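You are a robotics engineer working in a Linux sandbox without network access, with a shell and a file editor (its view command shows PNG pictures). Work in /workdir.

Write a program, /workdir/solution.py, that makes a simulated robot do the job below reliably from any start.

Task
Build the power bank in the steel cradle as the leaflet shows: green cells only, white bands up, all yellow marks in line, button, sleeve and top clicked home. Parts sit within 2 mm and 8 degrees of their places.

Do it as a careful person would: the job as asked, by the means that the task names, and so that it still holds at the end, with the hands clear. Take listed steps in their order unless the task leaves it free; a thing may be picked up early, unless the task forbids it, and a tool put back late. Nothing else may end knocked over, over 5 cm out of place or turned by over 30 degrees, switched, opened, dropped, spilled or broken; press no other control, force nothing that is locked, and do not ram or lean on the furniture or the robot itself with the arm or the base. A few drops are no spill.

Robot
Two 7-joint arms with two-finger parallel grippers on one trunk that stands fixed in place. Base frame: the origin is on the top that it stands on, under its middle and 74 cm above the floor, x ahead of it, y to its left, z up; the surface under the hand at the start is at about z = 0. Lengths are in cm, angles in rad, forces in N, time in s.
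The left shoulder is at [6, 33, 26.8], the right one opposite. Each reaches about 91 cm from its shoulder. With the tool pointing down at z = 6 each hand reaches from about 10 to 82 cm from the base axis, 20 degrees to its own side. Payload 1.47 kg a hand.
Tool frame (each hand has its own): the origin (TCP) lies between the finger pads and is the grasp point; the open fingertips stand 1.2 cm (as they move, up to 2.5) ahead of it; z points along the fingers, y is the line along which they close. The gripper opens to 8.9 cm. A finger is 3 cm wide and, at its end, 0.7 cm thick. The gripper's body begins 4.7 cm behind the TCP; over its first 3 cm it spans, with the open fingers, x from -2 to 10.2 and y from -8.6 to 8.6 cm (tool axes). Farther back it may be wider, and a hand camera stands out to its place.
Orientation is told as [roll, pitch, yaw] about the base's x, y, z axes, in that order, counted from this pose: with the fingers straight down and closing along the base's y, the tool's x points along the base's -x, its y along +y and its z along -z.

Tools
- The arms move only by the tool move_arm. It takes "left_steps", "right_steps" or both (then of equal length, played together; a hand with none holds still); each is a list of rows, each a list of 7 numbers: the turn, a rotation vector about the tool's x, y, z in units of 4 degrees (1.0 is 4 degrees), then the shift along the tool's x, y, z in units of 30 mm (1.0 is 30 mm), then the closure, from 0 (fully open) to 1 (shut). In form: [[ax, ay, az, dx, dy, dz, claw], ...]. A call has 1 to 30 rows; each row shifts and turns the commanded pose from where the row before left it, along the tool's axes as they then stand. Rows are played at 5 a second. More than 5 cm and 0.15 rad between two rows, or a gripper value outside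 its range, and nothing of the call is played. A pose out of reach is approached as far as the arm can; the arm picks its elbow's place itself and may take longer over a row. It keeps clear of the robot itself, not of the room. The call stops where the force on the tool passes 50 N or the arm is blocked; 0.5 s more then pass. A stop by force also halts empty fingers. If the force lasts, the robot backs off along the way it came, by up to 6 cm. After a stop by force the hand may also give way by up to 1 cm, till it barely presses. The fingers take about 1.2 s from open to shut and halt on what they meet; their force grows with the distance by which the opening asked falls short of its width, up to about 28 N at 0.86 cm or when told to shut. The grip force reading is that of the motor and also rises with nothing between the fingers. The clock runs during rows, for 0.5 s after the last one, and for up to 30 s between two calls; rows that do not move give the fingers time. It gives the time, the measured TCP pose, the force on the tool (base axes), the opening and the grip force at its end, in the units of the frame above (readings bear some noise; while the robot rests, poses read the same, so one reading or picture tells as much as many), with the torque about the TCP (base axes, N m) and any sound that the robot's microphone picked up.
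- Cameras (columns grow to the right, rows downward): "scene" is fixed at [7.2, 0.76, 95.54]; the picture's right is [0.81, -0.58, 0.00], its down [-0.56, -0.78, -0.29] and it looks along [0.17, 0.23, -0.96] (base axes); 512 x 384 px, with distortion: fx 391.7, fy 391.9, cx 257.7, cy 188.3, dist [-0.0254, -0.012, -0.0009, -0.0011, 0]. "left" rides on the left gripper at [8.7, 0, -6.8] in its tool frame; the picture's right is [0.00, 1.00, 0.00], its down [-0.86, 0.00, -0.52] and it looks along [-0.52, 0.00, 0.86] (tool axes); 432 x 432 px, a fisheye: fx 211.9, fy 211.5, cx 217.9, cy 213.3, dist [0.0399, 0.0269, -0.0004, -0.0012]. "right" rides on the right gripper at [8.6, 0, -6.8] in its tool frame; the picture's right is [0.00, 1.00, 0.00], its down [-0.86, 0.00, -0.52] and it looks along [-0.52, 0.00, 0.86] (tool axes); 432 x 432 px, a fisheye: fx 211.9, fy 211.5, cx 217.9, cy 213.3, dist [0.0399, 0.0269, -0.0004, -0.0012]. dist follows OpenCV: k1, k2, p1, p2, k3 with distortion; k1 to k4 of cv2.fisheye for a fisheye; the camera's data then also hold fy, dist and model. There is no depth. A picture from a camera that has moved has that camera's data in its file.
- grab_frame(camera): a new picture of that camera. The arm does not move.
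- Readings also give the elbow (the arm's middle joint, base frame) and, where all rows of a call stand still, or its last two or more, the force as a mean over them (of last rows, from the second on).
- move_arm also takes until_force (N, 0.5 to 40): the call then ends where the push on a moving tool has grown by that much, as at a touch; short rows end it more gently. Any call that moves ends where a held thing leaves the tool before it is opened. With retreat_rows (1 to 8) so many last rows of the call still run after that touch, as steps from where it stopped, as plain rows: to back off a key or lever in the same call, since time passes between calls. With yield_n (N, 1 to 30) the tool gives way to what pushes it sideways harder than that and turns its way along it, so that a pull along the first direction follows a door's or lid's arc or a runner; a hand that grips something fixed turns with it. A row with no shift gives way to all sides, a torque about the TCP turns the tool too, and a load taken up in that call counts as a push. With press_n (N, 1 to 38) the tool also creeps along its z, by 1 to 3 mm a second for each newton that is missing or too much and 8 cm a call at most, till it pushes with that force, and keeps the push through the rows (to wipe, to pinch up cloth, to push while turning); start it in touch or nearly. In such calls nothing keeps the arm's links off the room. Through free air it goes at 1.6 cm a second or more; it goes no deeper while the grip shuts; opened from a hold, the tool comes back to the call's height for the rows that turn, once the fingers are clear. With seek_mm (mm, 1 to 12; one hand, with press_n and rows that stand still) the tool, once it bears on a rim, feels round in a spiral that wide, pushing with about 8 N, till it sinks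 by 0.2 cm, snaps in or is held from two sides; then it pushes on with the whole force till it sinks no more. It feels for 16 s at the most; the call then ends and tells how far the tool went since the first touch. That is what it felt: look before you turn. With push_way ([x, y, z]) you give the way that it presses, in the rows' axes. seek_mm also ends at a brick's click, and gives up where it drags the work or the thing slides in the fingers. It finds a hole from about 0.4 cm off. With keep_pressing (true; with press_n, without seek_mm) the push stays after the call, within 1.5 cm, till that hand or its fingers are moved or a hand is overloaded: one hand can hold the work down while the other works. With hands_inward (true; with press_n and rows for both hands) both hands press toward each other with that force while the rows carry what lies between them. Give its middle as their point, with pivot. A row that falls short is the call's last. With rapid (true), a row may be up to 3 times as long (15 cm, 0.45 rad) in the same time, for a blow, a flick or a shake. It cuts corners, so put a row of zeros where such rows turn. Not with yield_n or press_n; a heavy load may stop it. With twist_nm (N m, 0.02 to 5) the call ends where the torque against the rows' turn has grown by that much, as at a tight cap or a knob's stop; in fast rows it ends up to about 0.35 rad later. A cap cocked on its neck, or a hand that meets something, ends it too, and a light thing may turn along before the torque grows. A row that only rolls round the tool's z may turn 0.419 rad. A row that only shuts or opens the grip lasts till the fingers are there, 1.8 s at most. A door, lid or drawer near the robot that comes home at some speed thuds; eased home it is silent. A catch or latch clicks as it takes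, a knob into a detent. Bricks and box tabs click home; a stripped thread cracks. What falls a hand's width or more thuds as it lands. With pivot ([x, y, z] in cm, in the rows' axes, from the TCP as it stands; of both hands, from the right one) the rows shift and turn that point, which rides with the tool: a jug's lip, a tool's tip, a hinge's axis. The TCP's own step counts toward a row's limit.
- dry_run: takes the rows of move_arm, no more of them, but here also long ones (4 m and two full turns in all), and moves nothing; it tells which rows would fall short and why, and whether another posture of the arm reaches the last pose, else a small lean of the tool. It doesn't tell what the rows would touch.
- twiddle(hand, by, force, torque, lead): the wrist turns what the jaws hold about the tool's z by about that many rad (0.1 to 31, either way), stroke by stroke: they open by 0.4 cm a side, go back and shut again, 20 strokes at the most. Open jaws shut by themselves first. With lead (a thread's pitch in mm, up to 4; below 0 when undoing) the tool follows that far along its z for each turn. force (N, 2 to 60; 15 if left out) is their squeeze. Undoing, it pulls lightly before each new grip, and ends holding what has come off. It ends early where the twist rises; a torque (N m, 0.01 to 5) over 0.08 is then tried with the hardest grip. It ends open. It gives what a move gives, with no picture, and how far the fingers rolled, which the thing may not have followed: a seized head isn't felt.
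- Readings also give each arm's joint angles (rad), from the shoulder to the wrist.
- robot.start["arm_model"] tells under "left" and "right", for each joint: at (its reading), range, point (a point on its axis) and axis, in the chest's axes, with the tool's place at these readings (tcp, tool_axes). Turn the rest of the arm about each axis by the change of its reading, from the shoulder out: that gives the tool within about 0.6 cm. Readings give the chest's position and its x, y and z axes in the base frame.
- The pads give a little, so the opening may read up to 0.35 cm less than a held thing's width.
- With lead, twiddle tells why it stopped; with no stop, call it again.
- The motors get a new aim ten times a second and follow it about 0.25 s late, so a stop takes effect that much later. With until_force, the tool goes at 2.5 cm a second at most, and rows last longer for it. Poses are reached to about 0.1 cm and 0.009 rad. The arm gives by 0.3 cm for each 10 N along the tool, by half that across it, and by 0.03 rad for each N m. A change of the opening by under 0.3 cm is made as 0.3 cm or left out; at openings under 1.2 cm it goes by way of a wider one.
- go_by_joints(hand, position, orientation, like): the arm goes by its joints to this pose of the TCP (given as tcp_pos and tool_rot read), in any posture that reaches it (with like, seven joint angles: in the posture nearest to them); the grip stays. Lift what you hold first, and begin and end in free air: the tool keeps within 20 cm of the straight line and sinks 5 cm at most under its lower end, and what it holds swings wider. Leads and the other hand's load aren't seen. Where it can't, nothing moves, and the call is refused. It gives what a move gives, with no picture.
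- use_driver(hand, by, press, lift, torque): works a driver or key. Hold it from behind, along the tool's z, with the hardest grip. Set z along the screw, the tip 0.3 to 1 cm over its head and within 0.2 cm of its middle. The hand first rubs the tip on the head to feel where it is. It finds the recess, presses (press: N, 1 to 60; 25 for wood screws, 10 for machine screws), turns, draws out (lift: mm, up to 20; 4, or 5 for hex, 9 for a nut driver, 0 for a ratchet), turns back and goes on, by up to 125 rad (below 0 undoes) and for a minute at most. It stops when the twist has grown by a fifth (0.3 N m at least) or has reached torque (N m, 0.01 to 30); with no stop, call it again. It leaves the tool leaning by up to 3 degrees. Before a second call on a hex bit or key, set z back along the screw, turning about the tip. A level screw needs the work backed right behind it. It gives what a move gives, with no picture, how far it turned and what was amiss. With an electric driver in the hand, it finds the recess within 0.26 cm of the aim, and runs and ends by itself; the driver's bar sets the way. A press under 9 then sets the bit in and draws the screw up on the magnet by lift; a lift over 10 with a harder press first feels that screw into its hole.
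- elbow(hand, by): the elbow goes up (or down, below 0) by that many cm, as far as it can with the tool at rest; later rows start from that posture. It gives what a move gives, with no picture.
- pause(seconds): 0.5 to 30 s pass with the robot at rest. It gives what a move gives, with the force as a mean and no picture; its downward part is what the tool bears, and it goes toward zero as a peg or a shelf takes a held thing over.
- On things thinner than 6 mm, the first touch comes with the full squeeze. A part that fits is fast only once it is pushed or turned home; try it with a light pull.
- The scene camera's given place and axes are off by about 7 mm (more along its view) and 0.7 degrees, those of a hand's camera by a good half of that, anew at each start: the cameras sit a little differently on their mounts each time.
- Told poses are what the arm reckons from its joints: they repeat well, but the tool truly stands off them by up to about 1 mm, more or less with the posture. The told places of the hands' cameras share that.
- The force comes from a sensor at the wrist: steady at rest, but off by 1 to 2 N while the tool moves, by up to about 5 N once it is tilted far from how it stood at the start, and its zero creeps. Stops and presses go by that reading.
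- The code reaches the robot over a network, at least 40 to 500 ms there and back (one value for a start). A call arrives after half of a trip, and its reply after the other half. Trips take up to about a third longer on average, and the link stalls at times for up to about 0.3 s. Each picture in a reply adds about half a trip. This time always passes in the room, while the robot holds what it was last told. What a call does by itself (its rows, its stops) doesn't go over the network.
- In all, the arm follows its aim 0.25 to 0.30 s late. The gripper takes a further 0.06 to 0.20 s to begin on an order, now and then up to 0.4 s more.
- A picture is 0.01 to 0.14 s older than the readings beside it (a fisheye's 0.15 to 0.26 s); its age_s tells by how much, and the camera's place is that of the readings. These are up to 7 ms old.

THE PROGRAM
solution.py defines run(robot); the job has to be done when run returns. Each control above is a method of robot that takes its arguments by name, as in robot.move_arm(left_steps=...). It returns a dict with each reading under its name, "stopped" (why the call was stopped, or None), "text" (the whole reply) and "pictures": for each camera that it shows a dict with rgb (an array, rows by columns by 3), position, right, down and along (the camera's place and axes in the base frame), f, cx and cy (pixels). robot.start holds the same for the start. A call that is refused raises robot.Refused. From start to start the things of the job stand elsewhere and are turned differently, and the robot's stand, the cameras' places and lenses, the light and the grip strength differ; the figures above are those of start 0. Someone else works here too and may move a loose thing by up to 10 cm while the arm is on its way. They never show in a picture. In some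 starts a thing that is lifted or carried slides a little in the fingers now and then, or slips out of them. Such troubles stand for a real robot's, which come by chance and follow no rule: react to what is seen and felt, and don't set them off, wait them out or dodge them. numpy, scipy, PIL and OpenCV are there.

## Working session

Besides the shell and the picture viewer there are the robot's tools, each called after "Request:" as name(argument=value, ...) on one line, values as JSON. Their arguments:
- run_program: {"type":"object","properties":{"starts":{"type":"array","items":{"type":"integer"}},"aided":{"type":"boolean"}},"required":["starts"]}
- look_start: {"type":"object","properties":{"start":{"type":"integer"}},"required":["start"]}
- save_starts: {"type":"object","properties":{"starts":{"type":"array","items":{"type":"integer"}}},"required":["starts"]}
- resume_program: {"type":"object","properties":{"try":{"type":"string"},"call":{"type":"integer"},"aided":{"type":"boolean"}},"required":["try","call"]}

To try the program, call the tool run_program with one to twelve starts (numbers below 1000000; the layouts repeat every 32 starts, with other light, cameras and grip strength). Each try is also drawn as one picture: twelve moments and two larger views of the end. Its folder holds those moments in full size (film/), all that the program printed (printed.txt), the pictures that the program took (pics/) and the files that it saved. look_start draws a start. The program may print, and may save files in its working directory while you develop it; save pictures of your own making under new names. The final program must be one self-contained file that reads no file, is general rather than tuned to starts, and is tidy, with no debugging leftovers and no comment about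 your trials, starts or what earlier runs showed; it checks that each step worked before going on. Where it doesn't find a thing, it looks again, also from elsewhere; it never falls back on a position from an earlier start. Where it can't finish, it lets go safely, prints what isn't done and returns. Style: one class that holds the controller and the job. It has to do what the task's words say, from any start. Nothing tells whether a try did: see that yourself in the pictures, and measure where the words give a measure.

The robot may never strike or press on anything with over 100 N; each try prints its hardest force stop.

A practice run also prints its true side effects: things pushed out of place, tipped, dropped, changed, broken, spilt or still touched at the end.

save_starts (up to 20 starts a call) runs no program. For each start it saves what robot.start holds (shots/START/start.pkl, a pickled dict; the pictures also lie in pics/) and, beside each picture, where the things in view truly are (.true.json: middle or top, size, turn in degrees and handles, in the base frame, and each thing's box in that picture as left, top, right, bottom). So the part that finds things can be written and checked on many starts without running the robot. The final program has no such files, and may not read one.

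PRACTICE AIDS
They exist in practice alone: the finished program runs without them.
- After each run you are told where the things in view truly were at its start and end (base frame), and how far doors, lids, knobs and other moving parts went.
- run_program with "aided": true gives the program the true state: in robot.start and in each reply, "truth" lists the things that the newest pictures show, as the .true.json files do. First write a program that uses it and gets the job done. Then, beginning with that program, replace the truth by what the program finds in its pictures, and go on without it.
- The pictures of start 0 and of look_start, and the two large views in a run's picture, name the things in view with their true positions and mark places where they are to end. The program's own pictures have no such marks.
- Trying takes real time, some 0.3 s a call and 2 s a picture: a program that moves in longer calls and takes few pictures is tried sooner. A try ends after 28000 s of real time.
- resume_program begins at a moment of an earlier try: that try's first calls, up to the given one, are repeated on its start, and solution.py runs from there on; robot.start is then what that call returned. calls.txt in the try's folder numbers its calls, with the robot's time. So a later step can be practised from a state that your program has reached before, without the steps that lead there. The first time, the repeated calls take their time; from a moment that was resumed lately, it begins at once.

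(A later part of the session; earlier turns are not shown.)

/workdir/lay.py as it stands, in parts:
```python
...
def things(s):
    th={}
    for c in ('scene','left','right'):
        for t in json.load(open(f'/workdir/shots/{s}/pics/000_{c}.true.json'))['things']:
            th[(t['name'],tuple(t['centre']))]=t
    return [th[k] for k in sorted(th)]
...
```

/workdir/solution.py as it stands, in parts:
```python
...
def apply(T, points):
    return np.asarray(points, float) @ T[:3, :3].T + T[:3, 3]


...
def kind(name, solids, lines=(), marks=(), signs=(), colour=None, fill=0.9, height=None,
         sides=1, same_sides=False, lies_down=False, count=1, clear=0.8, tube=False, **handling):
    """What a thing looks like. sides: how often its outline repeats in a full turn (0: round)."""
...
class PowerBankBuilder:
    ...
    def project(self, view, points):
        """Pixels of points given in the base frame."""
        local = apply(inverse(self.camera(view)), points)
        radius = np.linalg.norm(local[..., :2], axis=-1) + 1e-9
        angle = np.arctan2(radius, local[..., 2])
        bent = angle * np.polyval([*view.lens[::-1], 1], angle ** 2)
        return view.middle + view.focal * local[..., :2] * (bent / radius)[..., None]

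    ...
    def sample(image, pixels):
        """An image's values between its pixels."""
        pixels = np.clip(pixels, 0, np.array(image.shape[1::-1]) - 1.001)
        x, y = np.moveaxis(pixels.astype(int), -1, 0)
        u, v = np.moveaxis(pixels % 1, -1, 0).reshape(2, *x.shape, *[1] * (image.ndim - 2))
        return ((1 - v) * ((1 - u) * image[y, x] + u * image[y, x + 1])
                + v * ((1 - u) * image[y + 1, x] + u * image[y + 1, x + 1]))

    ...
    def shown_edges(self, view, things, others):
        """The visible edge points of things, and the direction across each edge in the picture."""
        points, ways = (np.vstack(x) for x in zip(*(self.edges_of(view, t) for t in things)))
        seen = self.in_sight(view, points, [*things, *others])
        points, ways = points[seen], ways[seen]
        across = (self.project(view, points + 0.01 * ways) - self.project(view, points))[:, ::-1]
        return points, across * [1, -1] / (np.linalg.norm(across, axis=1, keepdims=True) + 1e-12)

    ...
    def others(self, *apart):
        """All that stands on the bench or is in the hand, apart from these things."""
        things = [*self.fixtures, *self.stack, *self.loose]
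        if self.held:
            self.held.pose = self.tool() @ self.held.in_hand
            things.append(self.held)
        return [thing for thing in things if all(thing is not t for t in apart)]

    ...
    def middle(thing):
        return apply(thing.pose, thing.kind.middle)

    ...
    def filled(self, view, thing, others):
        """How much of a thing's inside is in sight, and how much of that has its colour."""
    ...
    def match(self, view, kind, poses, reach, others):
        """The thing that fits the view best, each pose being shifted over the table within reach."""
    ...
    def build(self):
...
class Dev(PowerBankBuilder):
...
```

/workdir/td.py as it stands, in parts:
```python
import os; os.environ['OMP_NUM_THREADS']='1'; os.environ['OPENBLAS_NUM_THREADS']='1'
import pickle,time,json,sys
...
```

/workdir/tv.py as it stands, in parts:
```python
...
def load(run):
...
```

```bash
cd /workdir && grep -v '^$' runs/014_start203/printed.txt | cut -c1-190 | grep -v "not yet" | head -120; grep -v '^$' runs/014_start200/printed.txt | cut -c1-190 | head -22
```

```text
[3 t5 p1] look_for 432 True [-6.1  -7.61 15.01] lack ['shell', 'cell', 'cap', 'board', 'button', 'sleeve', 'top'] n 9 cpu 3.4
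[7 t14 p2] look_for 380 True [ 2.71 -4.31 15.  ] lack ['cell', 'top'] n 10 cpu 2.1
[10 t19 p3] look_for 298 True [13.7   7.42 15.  ] lack [] n 10 cpu 1.9
[10 t19 p3]   route 3 zmax 20 lean 8 cpu 0.1
[15 t26 p4] look_for 4 True [-9.05 14.89 15.01] lack [] n 10 cpu 1.2
[15 t26 p4] == take left shell err [ 0.05  0.03 -0.  ] -0.2 tilt 0/0 [-19.59   1.14   1.8 ] cost 1.8
[29 t45 p8]   held s0.50 [-0.02  0.08  0.02] [-0.01 -0.1   0.2 ] shell err [ 0.04  0.08 -0.03] -0.7 tilt 0/0
[36 t56 p9]   held s0.54 [-0.17 -0.09 -0.02] [ 0.02 -1.18  0.02] shell err [ 0.03  0.02 -0.06] -0.9 tilt 1/0
[36 t56 p9]   stack [0. 0.] moved [0.03 0.  ] cradle err [ 0.06  0.08 -0.  ] -0.0 tilt 0/0
[40 t64 p10]   held s0.53 [ 0.03 -0.02  0.02] [ 0.07  1.28 -0.08] shell err [ 0.03  0.   -0.07] -0.7 tilt 1/1
[40 t64 p10]   stack [0. 0.] moved [-0.01 -0.04] cradle err [0.02 0.04 0.  ] 0.1 tilt 0/0
[42 t69 p10]     move_arm  tcp [-0.01 -0.02  5.59] foot 1.59 F [-0.3  0.   0.7] op 5.01 ['stopped in row 13 (left hand): touch']
[43 t70 p10]     move_arm  tcp [-0.01 -0.02  5.59] foot 1.59 F [0.1 0.2 0.6] op 5.01 ['stopped in row 3 (left hand): touch']
[48 t76 p11]   stack [0. 0.] moved [0. 0.] cradle err [0.03 0.08 0.  ] -0.1 tilt 0/0
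[48 t76 p11]   DONE shell err [ 0.03  0.07 -0.01] 0.1 tilt 0/0
[48 t76 p11]   route 3 zmax 28 lean 6 cpu 0.1
[53 t84 p12] look_for 197 True [ 5.47 21.63 20.97] lack ['cell'] n 9 cpu 1.7
[53 t84 p12]   route 3 zmax 28 lean 9 cpu 0.0
[58 t93 p13] look_for 191 True [ -0.2  -18.56  14.99] lack [] n 9 cpu 2.7
[58 t93 p13] == take left cell err [ 0.01  0.09 -0.05] 0.0 tilt 0/0 [ 9.18 -7.6   3.25] cost 0.9
[72 t116 p17]   held s0.82 [0.   0.02 0.01] [ 0.06 -0.09 -0.  ] cell err [-0.01  0.08 -0.06] 0.0 tilt 0/1
[78 t124 p18]   held s0.90 [ 0.01  0.   -0.03] [0.24 0.23 0.  ] cell err [0.02 0.06 0.02] 0.0 tilt 1/1
[78 t124 p18]   stack [0.97 1.06] moved [-0.05 -0.04] shell err [-0.02  0.04 -0.01] -0.1 tilt 0/0
[82 t130 p19]   held s0.88 [-0.01 -0.01  0.02] [ 0.06  0.03 -0.  ] cell err [ 0.02  0.03 -0.04] 0.0 tilt 0/0
[82 t130 p19]   stack [0.99 1.1 ] moved [0.01 0.05] shell err [-0.01  0.09 -0.01] -0.1 tilt 0/0
[89 t140 p20]   stack [1.02 1.1 ] moved [ 0.03 -0.  ] shell err [ 0.03  0.08 -0.01] 0.3 tilt 0/0
[89 t140 p20]   DONE cell err [ 0.04  0.13 -0.05] 0.0 tilt 0/0
[89 t140 p20] == take left cell err [ 0.04  0.05 -0.05] 0.0 tilt 0/0 [ 12.14 -16.83   3.25] cost 1.3
[104 t165 p24]   held s0.86 [0.01 0.05 0.01] [0.02 0.   0.  ] cell err [ 0.01  0.06 -0.06] 0.0 tilt 0/0
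[111 t175 p25]   held s0.88 [ 0.03 -0.03  0.03] [0.12 0.36 0.  ] cell err [ 0.07  0.08 -0.1 ] 0.0 tilt 0/0
[111 t175 p25]   stack [ 1.03 -1.11] moved [-0.03 -0.09] shell err [ 0.01  0.   -0.02] -0.1 tilt 0/0
[115 t182 p26]   held s0.85 [0.01 0.03 0.03] [-0.02  0.13  0.  ] cell err [ 0.08  0.11 -0.04] 0.0 tilt 0/0
[115 t182 p26]   stack [ 1.06 -1.08] moved [0.02 0.02] shell err [ 0.03  0.02 -0.02] 0.2 tilt 0/0
[122 t192 p27]   stack [ 1.06 -1.06] moved [0. 0.] shell err [ 0.04  0.02 -0.02] -0.0 tilt 0/0
[122 t192 p27]   DONE cell err [ 0.02  0.02 -0.05] 0.0 tilt 0/0
[122 t192 p27] == take left cell err [ 0.06  0.13 -0.05] 0.0 tilt 0/0 [  5.19 -28.04   3.26] cost 1.4
[137 t218 p31]   held s0.90 [0.01 0.02 0.01] [ 0.01 -0.   -0.01] cell err [-0.03  0.05 -0.06] 0.0 tilt 0/0
[144 t229 p32]   held s0.90 [ 0.01  0.02 -0.02] [0.03 0.22 0.01] cell err [0.01 0.07 0.03] 0.0 tilt 0/0
[144 t229 p32]   stack [-1.04  1.03] moved [ 0. -0.] shell err [ 0.04  0.02 -0.02] 0.1 tilt 0/0
[148 t236 p33]   held s0.86 [-0.01 -0.01  0.  ] [0.03 0.07 0.  ] cell err [0.01 0.1  0.01] 0.0 tilt 0/1
[148 t236 p33]   stack [-1.05  1.04] moved [-0.01  0.02] shell err [ 0.03  0.04 -0.02] 0.0 tilt 0/0
[155 t246 p34]   stack [-1.09  0.99] moved [-0.04 -0.04] shell err [-0.01  0.01 -0.02] 0.5 tilt 0/0
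[155 t246 p34]   DONE cell err [ 0.05  0.05 -0.05] 0.0 tilt 0/0
[155 t246 p34] == take left cell err [-0.05  0.13 -0.05] 0.0 tilt 0/0 [-13.29 -17.67   3.26] cost 0.7
[169 t272 p38]   held s0.83 [-0.01 -0.04 -0.  ] [ 0.09  0.02 -0.01] cell err [ 0.03  0.07 -0.05] 0.0 tilt 0/1
[175 t281 p39]   held s0.84 [0.01 0.05 0.01] [0.13 0.27 0.  ] cell err [0.02 0.14 0.02] 0.0 tilt 0/1
[175 t281 p39]   stack [-1.05 -1.11] moved [ 0.02 -0.01] shell err [ 0.01 -0.   -0.02] 0.6 tilt 0/0
[179 t288 p40]   held s0.76 [-0.03  0.02 -0.04] [-0.03 -0.13  0.01] cell err [ 0.07  0.13 -0.02] 0.0 tilt 0/1
[179 t288 p40]   stack [-1.01 -1.08] moved [0.04 0.04] shell err [ 0.06  0.03 -0.01] 0.2 tilt 0/0
[186 t299 p41]   stack [-1.05 -1.08] moved [-0.04  0.  ] shell err [ 0.02  0.03 -0.01] 0.4 tilt 0/0
[186 t299 p41]   DONE cell err [-0.03  0.11 -0.05] 0.0 tilt 0/0
[186 t299 p41] == take left cap err [ 0.03  0.16 -0.  ] 0.2 tilt 0/0 [-5.07  9.58  0.45] cost 1.0
[200 t318 p45]   held s0.69 [-0.01  0.02 -0.03] [-0.   -0.09 -0.09] cap err [0.06 0.13 0.03] 0.1 tilt 0/0
[206 t327 p46]   held s0.62 [ 0.01 -0.04 -0.04] [ 0.02  1.25 -0.07] cap err [0.03 0.12 0.06] 0.5 tilt 2/0
[206 t327 p46]   stack [ 0.01 -0.11] moved [ 0.03 -0.05] shell err [ 0.05 -0.01 -0.01] 0.4 tilt 0/0
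[210 t332 p47]   held s0.60 [-0.01  0.01 -0.02] [-0.02 -0.41  0.1 ] cap err [0.03 0.05 0.05] 0.4 tilt 0/1
[210 t332 p47]   stack [-0.   -0.12] moved [-0.01 -0.01] shell err [ 0.04 -0.02 -0.01] 0.4 tilt 0/0
[212 t337 p47]     move_arm  tcp [-0.05  0.01 10.23] foot 7.79 F [-0.2  0.2  1. ] op 4.45 ['stopped in row 11 (left hand): touch']
[213 t338 p47]     move_arm  tcp [-0.02 -0.02 10.24] foot 7.80 F [0.2 0.1 0.9] op 4.45 ['stopped in row 4 (left hand): touch']
[218 t343 p48]   stack [-0.   -0.11] moved [0.   0.01] shell err [ 0.04 -0.01 -0.01] 0.2 tilt 0/0
[218 t343 p48]   DONE cap err [-0.02  0.13  0.01] 0.5 tilt 0/0
[218 t343 p48] == take left board err [-0.02  0.15 -0.05] -0.1 tilt 0/0 [  3.42 -17.35   0.75] cost 1.5
[228 t360 p51] LOSE board [  3.46 -17.36   0.75] 8 board err [-0.    0.14 -0.05] 0.1 tilt 0/0
Setback: the board is not where it was.
[232 t369 p52] look_for 157 True [  2.65 -16.44  14.97] lack ['board'] n 4 cpu 2.9
[232 t369 p52]   route 3 zmax 29 lean 10 cpu 0.1
[237 t379 p53] look_for 96 True [ 5.39 20.92 20.97] lack ['board'] n 4 cpu 2.5
[237 t379 p53]   route 3 zmax 29 lean 14 cpu 0.1
[242 t387 p54] look_for 69 True [-5.94 -7.7  15.04] lack [] n 4 cpu 3.0
[242 t387 p54] == take left board err [ 0.01  0.09 -0.05] -0.1 tilt 0/0 [  3.5  -17.41   0.75] cost 1.4
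[252 t403 p57] LOSE board [  3.54 -17.35   0.75] 4 board err [ 0.    0.11 -0.05] -0.1 tilt 0/0
Setback: the board is not where it was.
[256 t412 p58] look_for 127 True [  5.68 -19.38  15.  ] lack ['board'] n 4 cpu 3.3
[259 t418 p59] look_for 66 True [ 11.05 -13.24  14.96] lack [] n 4 cpu 2.3
[259 t418 p59] == take left board err [ 0.    0.1  -0.05] -0.1 tilt 0/0 [  3.53 -17.32   0.75] cost 1.7
[274 t441 p63]   held s0.81 [-0.04  0.03 -0.01] [ 0.    0.   -0.03] board err [ 0.07  0.1  -0.05] -0.1 tilt 0/0
[281 t450 p64]   held s0.88 [ 0.04 -0.02  0.08] [-0.04 -0.06 -0.01] board err [ 0.08 -0.03 -0.07] -0.4 tilt 0/1
[281 t450 p64]   stack [ 0.05 -0.05] moved [ 0.   -0.06] cap err [-0.02  0.07  0.01] 0.7 tilt 0/0
[285 t455 p65]   held s0.93 [-0.01  0.03  0.01] [-0.03  0.17 -0.01] board err [ 0.02 -0.1  -0.13] -0.3 tilt 0/0
[285 t455 p65]   stack [ 0.04 -0.04] moved [-0.01  0.02] cap err [-0.03  0.09  0.01] 0.2 tilt 0/0
[287 t460 p65]     move_arm  tcp [-0.44  0.84 11.8 ] foot 8.59 F [-0.1  0.   0.6] op 2.6 ['stopped in row 12 (left hand): touch']
[288 t462 p65]     move_arm  tcp [-0.38  0.83 11.8 ] foot 8.59 F [0.3 0.2 1.1] op 2.6 ['stopped in row 4 (left hand): touch']
[293 t467 p66]   stack [0.06 0.06] moved [0.03 0.1 ] cap err [0.07 0.12 0.01] -0.0 tilt 0/0
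[293 t467 p66]   DONE board err [ 0.01  0.06 -0.1 ] -0.1 tilt 0/0
[293 t467 p66] == take left button err [ 0.07  0.08 -0.05] 0.0 tilt 0/0 [ -8.83 -21.19   0.56] cost 1.4
[307 t492 p70]   held s0.25 [0. 0. 0.] [0. 0. 0.] button err [-0.01  0.01 -0.05] 0.0 tilt 0/1
[309 t498 p70]     go_by_joints  tcp [ -5.9  -10.58  12.94] foot 10.21 F [-0.3  0.4  0.1] op 0.0 ['heard: thud', 'stopped (left hand): the held thing left the tool']
[309 t498 p70] LOSE button [ -4.91 -10.19  10.77] 0 button err [ 3.95 11.01 10.16] 0.0 tilt 0/1
Setback: the button slipped out of the fingers.
[313 t505 p71] look_for 185 True [-3.37 -7.97 15.08] lack ['button'] n 3 cpu 2.9
[316 t511 p72] look_for 99 True [-3.32 -1.94 14.98] lack [] n 3 cpu 1.9
[319 t516 p73] look_for 4 True [ -4.16 -23.02  15.04] lack [] n 3 cpu 2.7
Traceback (most recent call last):
  File "solution.py", line 1471, in run
    try: j.build()
         ~~~~~~~^^
  File "solution.py", line 1414, in build
    self.carry_out(step)
    ~~~~~~~~~~~~~~^^^^^^
  File "solution.py", line 1406, in carry_out
    raise Setback(f"the {step.kind.name} could not be put in")
<run_path>.Setback: the button could not be put in
[319 t516 p73] END 8 cpu 135 mount [ 0.09 -0.36  0.17]
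[6 t13 p1] look_for 433 True [-0.22 -2.1  15.03] lack ['cell', 'board', 'button'] n 9 cpu 2.9
[11 t24 p2] look_for 406 True [14.07 -1.18 14.98] lack ['cell', 'board'] n 10 cpu 2.7
[15 t32 p3] look_for 285 True [-13.79  -6.07  15.  ] lack ['board'] n 10 cpu 2.4
[15 t32 p3]   route 3 zmax 28 lean 11 cpu 0.0
[20 t40 p4] look_for 208 True [-2.95 20.75 21.07] lack ['board'] n 10 cpu 2.1
[23 t46 p5] look_for 203 True [12.98 21.   20.96] lack ['board'] n 10 cpu 2.2
[26 t52 p6] look_for 198 True [-10.73  23.92  21.03] lack ['board'] n 10 cpu 1.7
[26 t52 p6]   route 3 zmax 26 lean 10 cpu 0.1
[31 t61 p7] look_for 191 True [  8.17 -12.03  14.99] lack [] n 10 cpu 3.2
[31 t61 p7] == take left shell err [-0.05  0.06 -0.  ] 0.6 tilt 0/0 [-9.45  1.87  1.8 ] cost 1.3
[46 t86 p11]   held s0.37 [-0.03  0.02  0.02] [-0.    0.32  0.1 ] shell err [ 0.08  0.03 -0.03] -0.6 tilt 1/0
[52 t94 p12]   held s0.56 [ 0.04 -0.04 -0.01] [-0.01  1.6  -0.09] shell err [ 0.01  0.07 -0.05] -0.3 tilt 2/1
[52 t94 p12]   stack [0. 0.] moved [0.01 0.01] cradle err [ 0.01  0.08 -0.  ] 0.1 tilt 0/0
[56 t102 p13]   held s0.46 [ 0.04 -0.   -0.01] [-0.08  0.95  0.19] shell err [ 0.05  0.08 -0.06] -0.2 tilt 1/2
[56 t102 p13]   stack [0. 0.] moved [0.02 0.  ] cradle err [ 0.02  0.08 -0.01] 0.1 tilt 0/0
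[58 t108 p13]     move_arm  tcp [0.02 0.18 5.61] foot 1.72 F [-0.6 -0.4  0.4] op 5.0 ['stopped in row 11 (left hand): touch']
[59 t109 p13]     move_arm  tcp [0.02 0.18 5.61] foot 1.72 F [-0.8 -0.4  0.5] op 5.0 ['stopped in row 3 (left hand): touch']
[64 t114 p14]   stack [0. 0.] moved [0. 0.] cradle err [ 0.01  0.08 -0.01] -0.1 tilt 0/0
[64 t114 p14]   DONE shell err [-0.01  0.04 -0.01] -0.9 tilt 0/0
[64 t114 p14] == take left cell err [-0.04  0.01 -0.05] 0.0 tilt 0/0 [8.65 4.14 3.26] cost 0.7
[78 t140 p18]   held s0.96 [-0.05  0.02  0.  ] [-0.04 -0.05  0.  ] cell err [ 0.1   0.02 -0.05] 0.0 tilt 0/0
[84 t148 p19]   held s0.90 [ 0.04 -0.04  0.04] [-0.02  0.48 -0.  ] cell err [-0.    0.1  -0.09] 0.0 tilt 0/0
```

```bash
cd /workdir && cat > rp.py <<'E'
import os; os.environ['OMP_NUM_THREADS']='1'; os.environ['OPENBLAS_NUM_THREADS']='1'
import pickle,time,sys,glob,importlib.util
import numpy as np,cv2
cv2.setNumThreads(1); np.set_printoptions(precision=2,suppress=True,linewidth=200)
def module(path='solution.py'):
    spec=importlib.util.spec_from_file_location('sol',path); m=importlib.util.module_from_spec(spec); sys.modules['sol']=m; spec.loader.exec_module(m); m.time=time; return m
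class Stop(Exception): pass
class Fake:
    class Refused(Exception): pass
    def __init__(s,start,log,upto): s.start=start; s.log=log; s.i=0; s.upto=upto
    def __getattr__(s,name):
        def f(**a):
            if s.i>=min(s.upto,len(s.log)): raise Stop('end')
            c,b,r=s.log[s.i]
            if c!=name: raise Stop(f'diverged at {s.i}: {name} vs {c}')
            s.i+=1; return r
        return f
def logof(run): return pickle.load(open(glob.glob(f'runs/*{run}*/log.pkl')[-1],'rb'))
def replay(run,upto=9999,path='solution.py',quiet=True,hook=None):
    m=module(path); start,log=logof(run); j=m.Dev(Fake(start,log,upto))
    if quiet: j.say=lambda *a:None
    if hook: hook(m,j)
    try: j.build()
    except Stop as e: print('stop:',e)
    return m,j
def crop(rgb,uv,half=None,size=300,gamma=.7,dots=True):
    c=((uv.max(0)+uv.min(0))/2); h=half or np.ptp(uv,axis=0).max()/2+14; z=size/(2*h)
    M=np.array([[z,0,size/2-z*c[0]],[0,z,size/2-z*c[1]]],float)
    im=cv2.warpAffine((255*(np.clip(rgb,0,255)/255.)**gamma).astype(np.uint8),M,(size,size),flags=cv2.INTER_CUBIC)
    if dots:
        for p in uv@M[:,:2].T+M[:,2]: cv2.circle(im,(int(p[0]*8),int(p[1]*8)),8,(255,0,0),-1,shift=3)
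    return im
def overlay(j,v,things,others=(),**k):
    P,a=j.shown_edges(v,things,others)
    if not len(P): P=np.array([j.middle(things[0])])
    return crop(v.rgb,j.project(v,P),**k)
def sheet(ims,n,name='v/a.png'):
    ims=ims+[ims[0]*0]*(-len(ims)%n); cv2.imwrite(name,np.vstack([np.hstack(ims[i:i+n]) for i in range(0,len(ims),n)])[...,::-1])
def label(im,s): cv2.putText(im,s,(3,14),0,.45,(255,255,0),1); return im
E
cp solution.py runs/014_start203/sol.py; ls runs/014_start203; du -sh runs/014_start203
cat > tmp_a.py <<'E'
from rp import *
ims=[]
def hook(m,j):
    tr=j.track; gh=j.gauge_held
    def track(v,t):
        n=len(t.sightings); o=j.others(t); tr(v,t)
        if t.misses or len(t.sightings)<min(n,8):
            f=j.match(v,t.kind,[t.pose],1.0,o); s='%s p%d miss%d n%d>%d q%.2f'%(t.kind.name,j.npic,t.misses,n,len(t.sightings),f.quality if f else -1); print(s,j.filled(v,t,o),f and f.sightings[0].support)
            ims.append(label(overlay(j,v,[f or t],o),s))
            if t.kind.name=='board':
                P=m.apply(t.pose,t.kind.inner); print(np.percentile(j.sample(v.shades,j.project(v,P)),[10,50,90],axis=0).T)
    def g(v,s):
        r=gh(v,s)
        if j.held.kind.name in('button','shell'): ims.append(label(overlay(j,v,[j.held],j.others(j.held)),'held %.2f'%r))
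        return r
    j.track=track; j.gauge_held=g
m,j=replay('014_start203',hook=hook,upto=310)
sheet(ims[:15],5)
E
python3 tmp_a.py
```

```text
calls.txt
film
film.png
log.pkl
pics
printed.txt
sol.py
solution.py
67M	runs/014_start203
cell p6 miss0 n5>1 q0.79 (np.float64(0.75), 1.0) 0.6320176768068997
board p51 miss3 n8>8 q0.40 (np.float64(1.0), np.float64(0.3924181899503227)) 0.7169815910722249
[[-1.43 -0.7  -0.04]
 [-0.19 -0.06 -0.02]
 [ 0.09  0.13  0.39]]
Setback: the board is not where it was.
board p57 miss3 n4>4 q0.59 (np.float64(1.0), np.float64(0.2925874883978589)) 0.7247649056764216
[[-1.19 -0.65 -0.05]
 [-0.13 -0.06 -0.01]
 [ 0.08  0.13  0.34]]
Setback: the board is not where it was.
Setback: the button slipped out of the fingers.
stop: end
```

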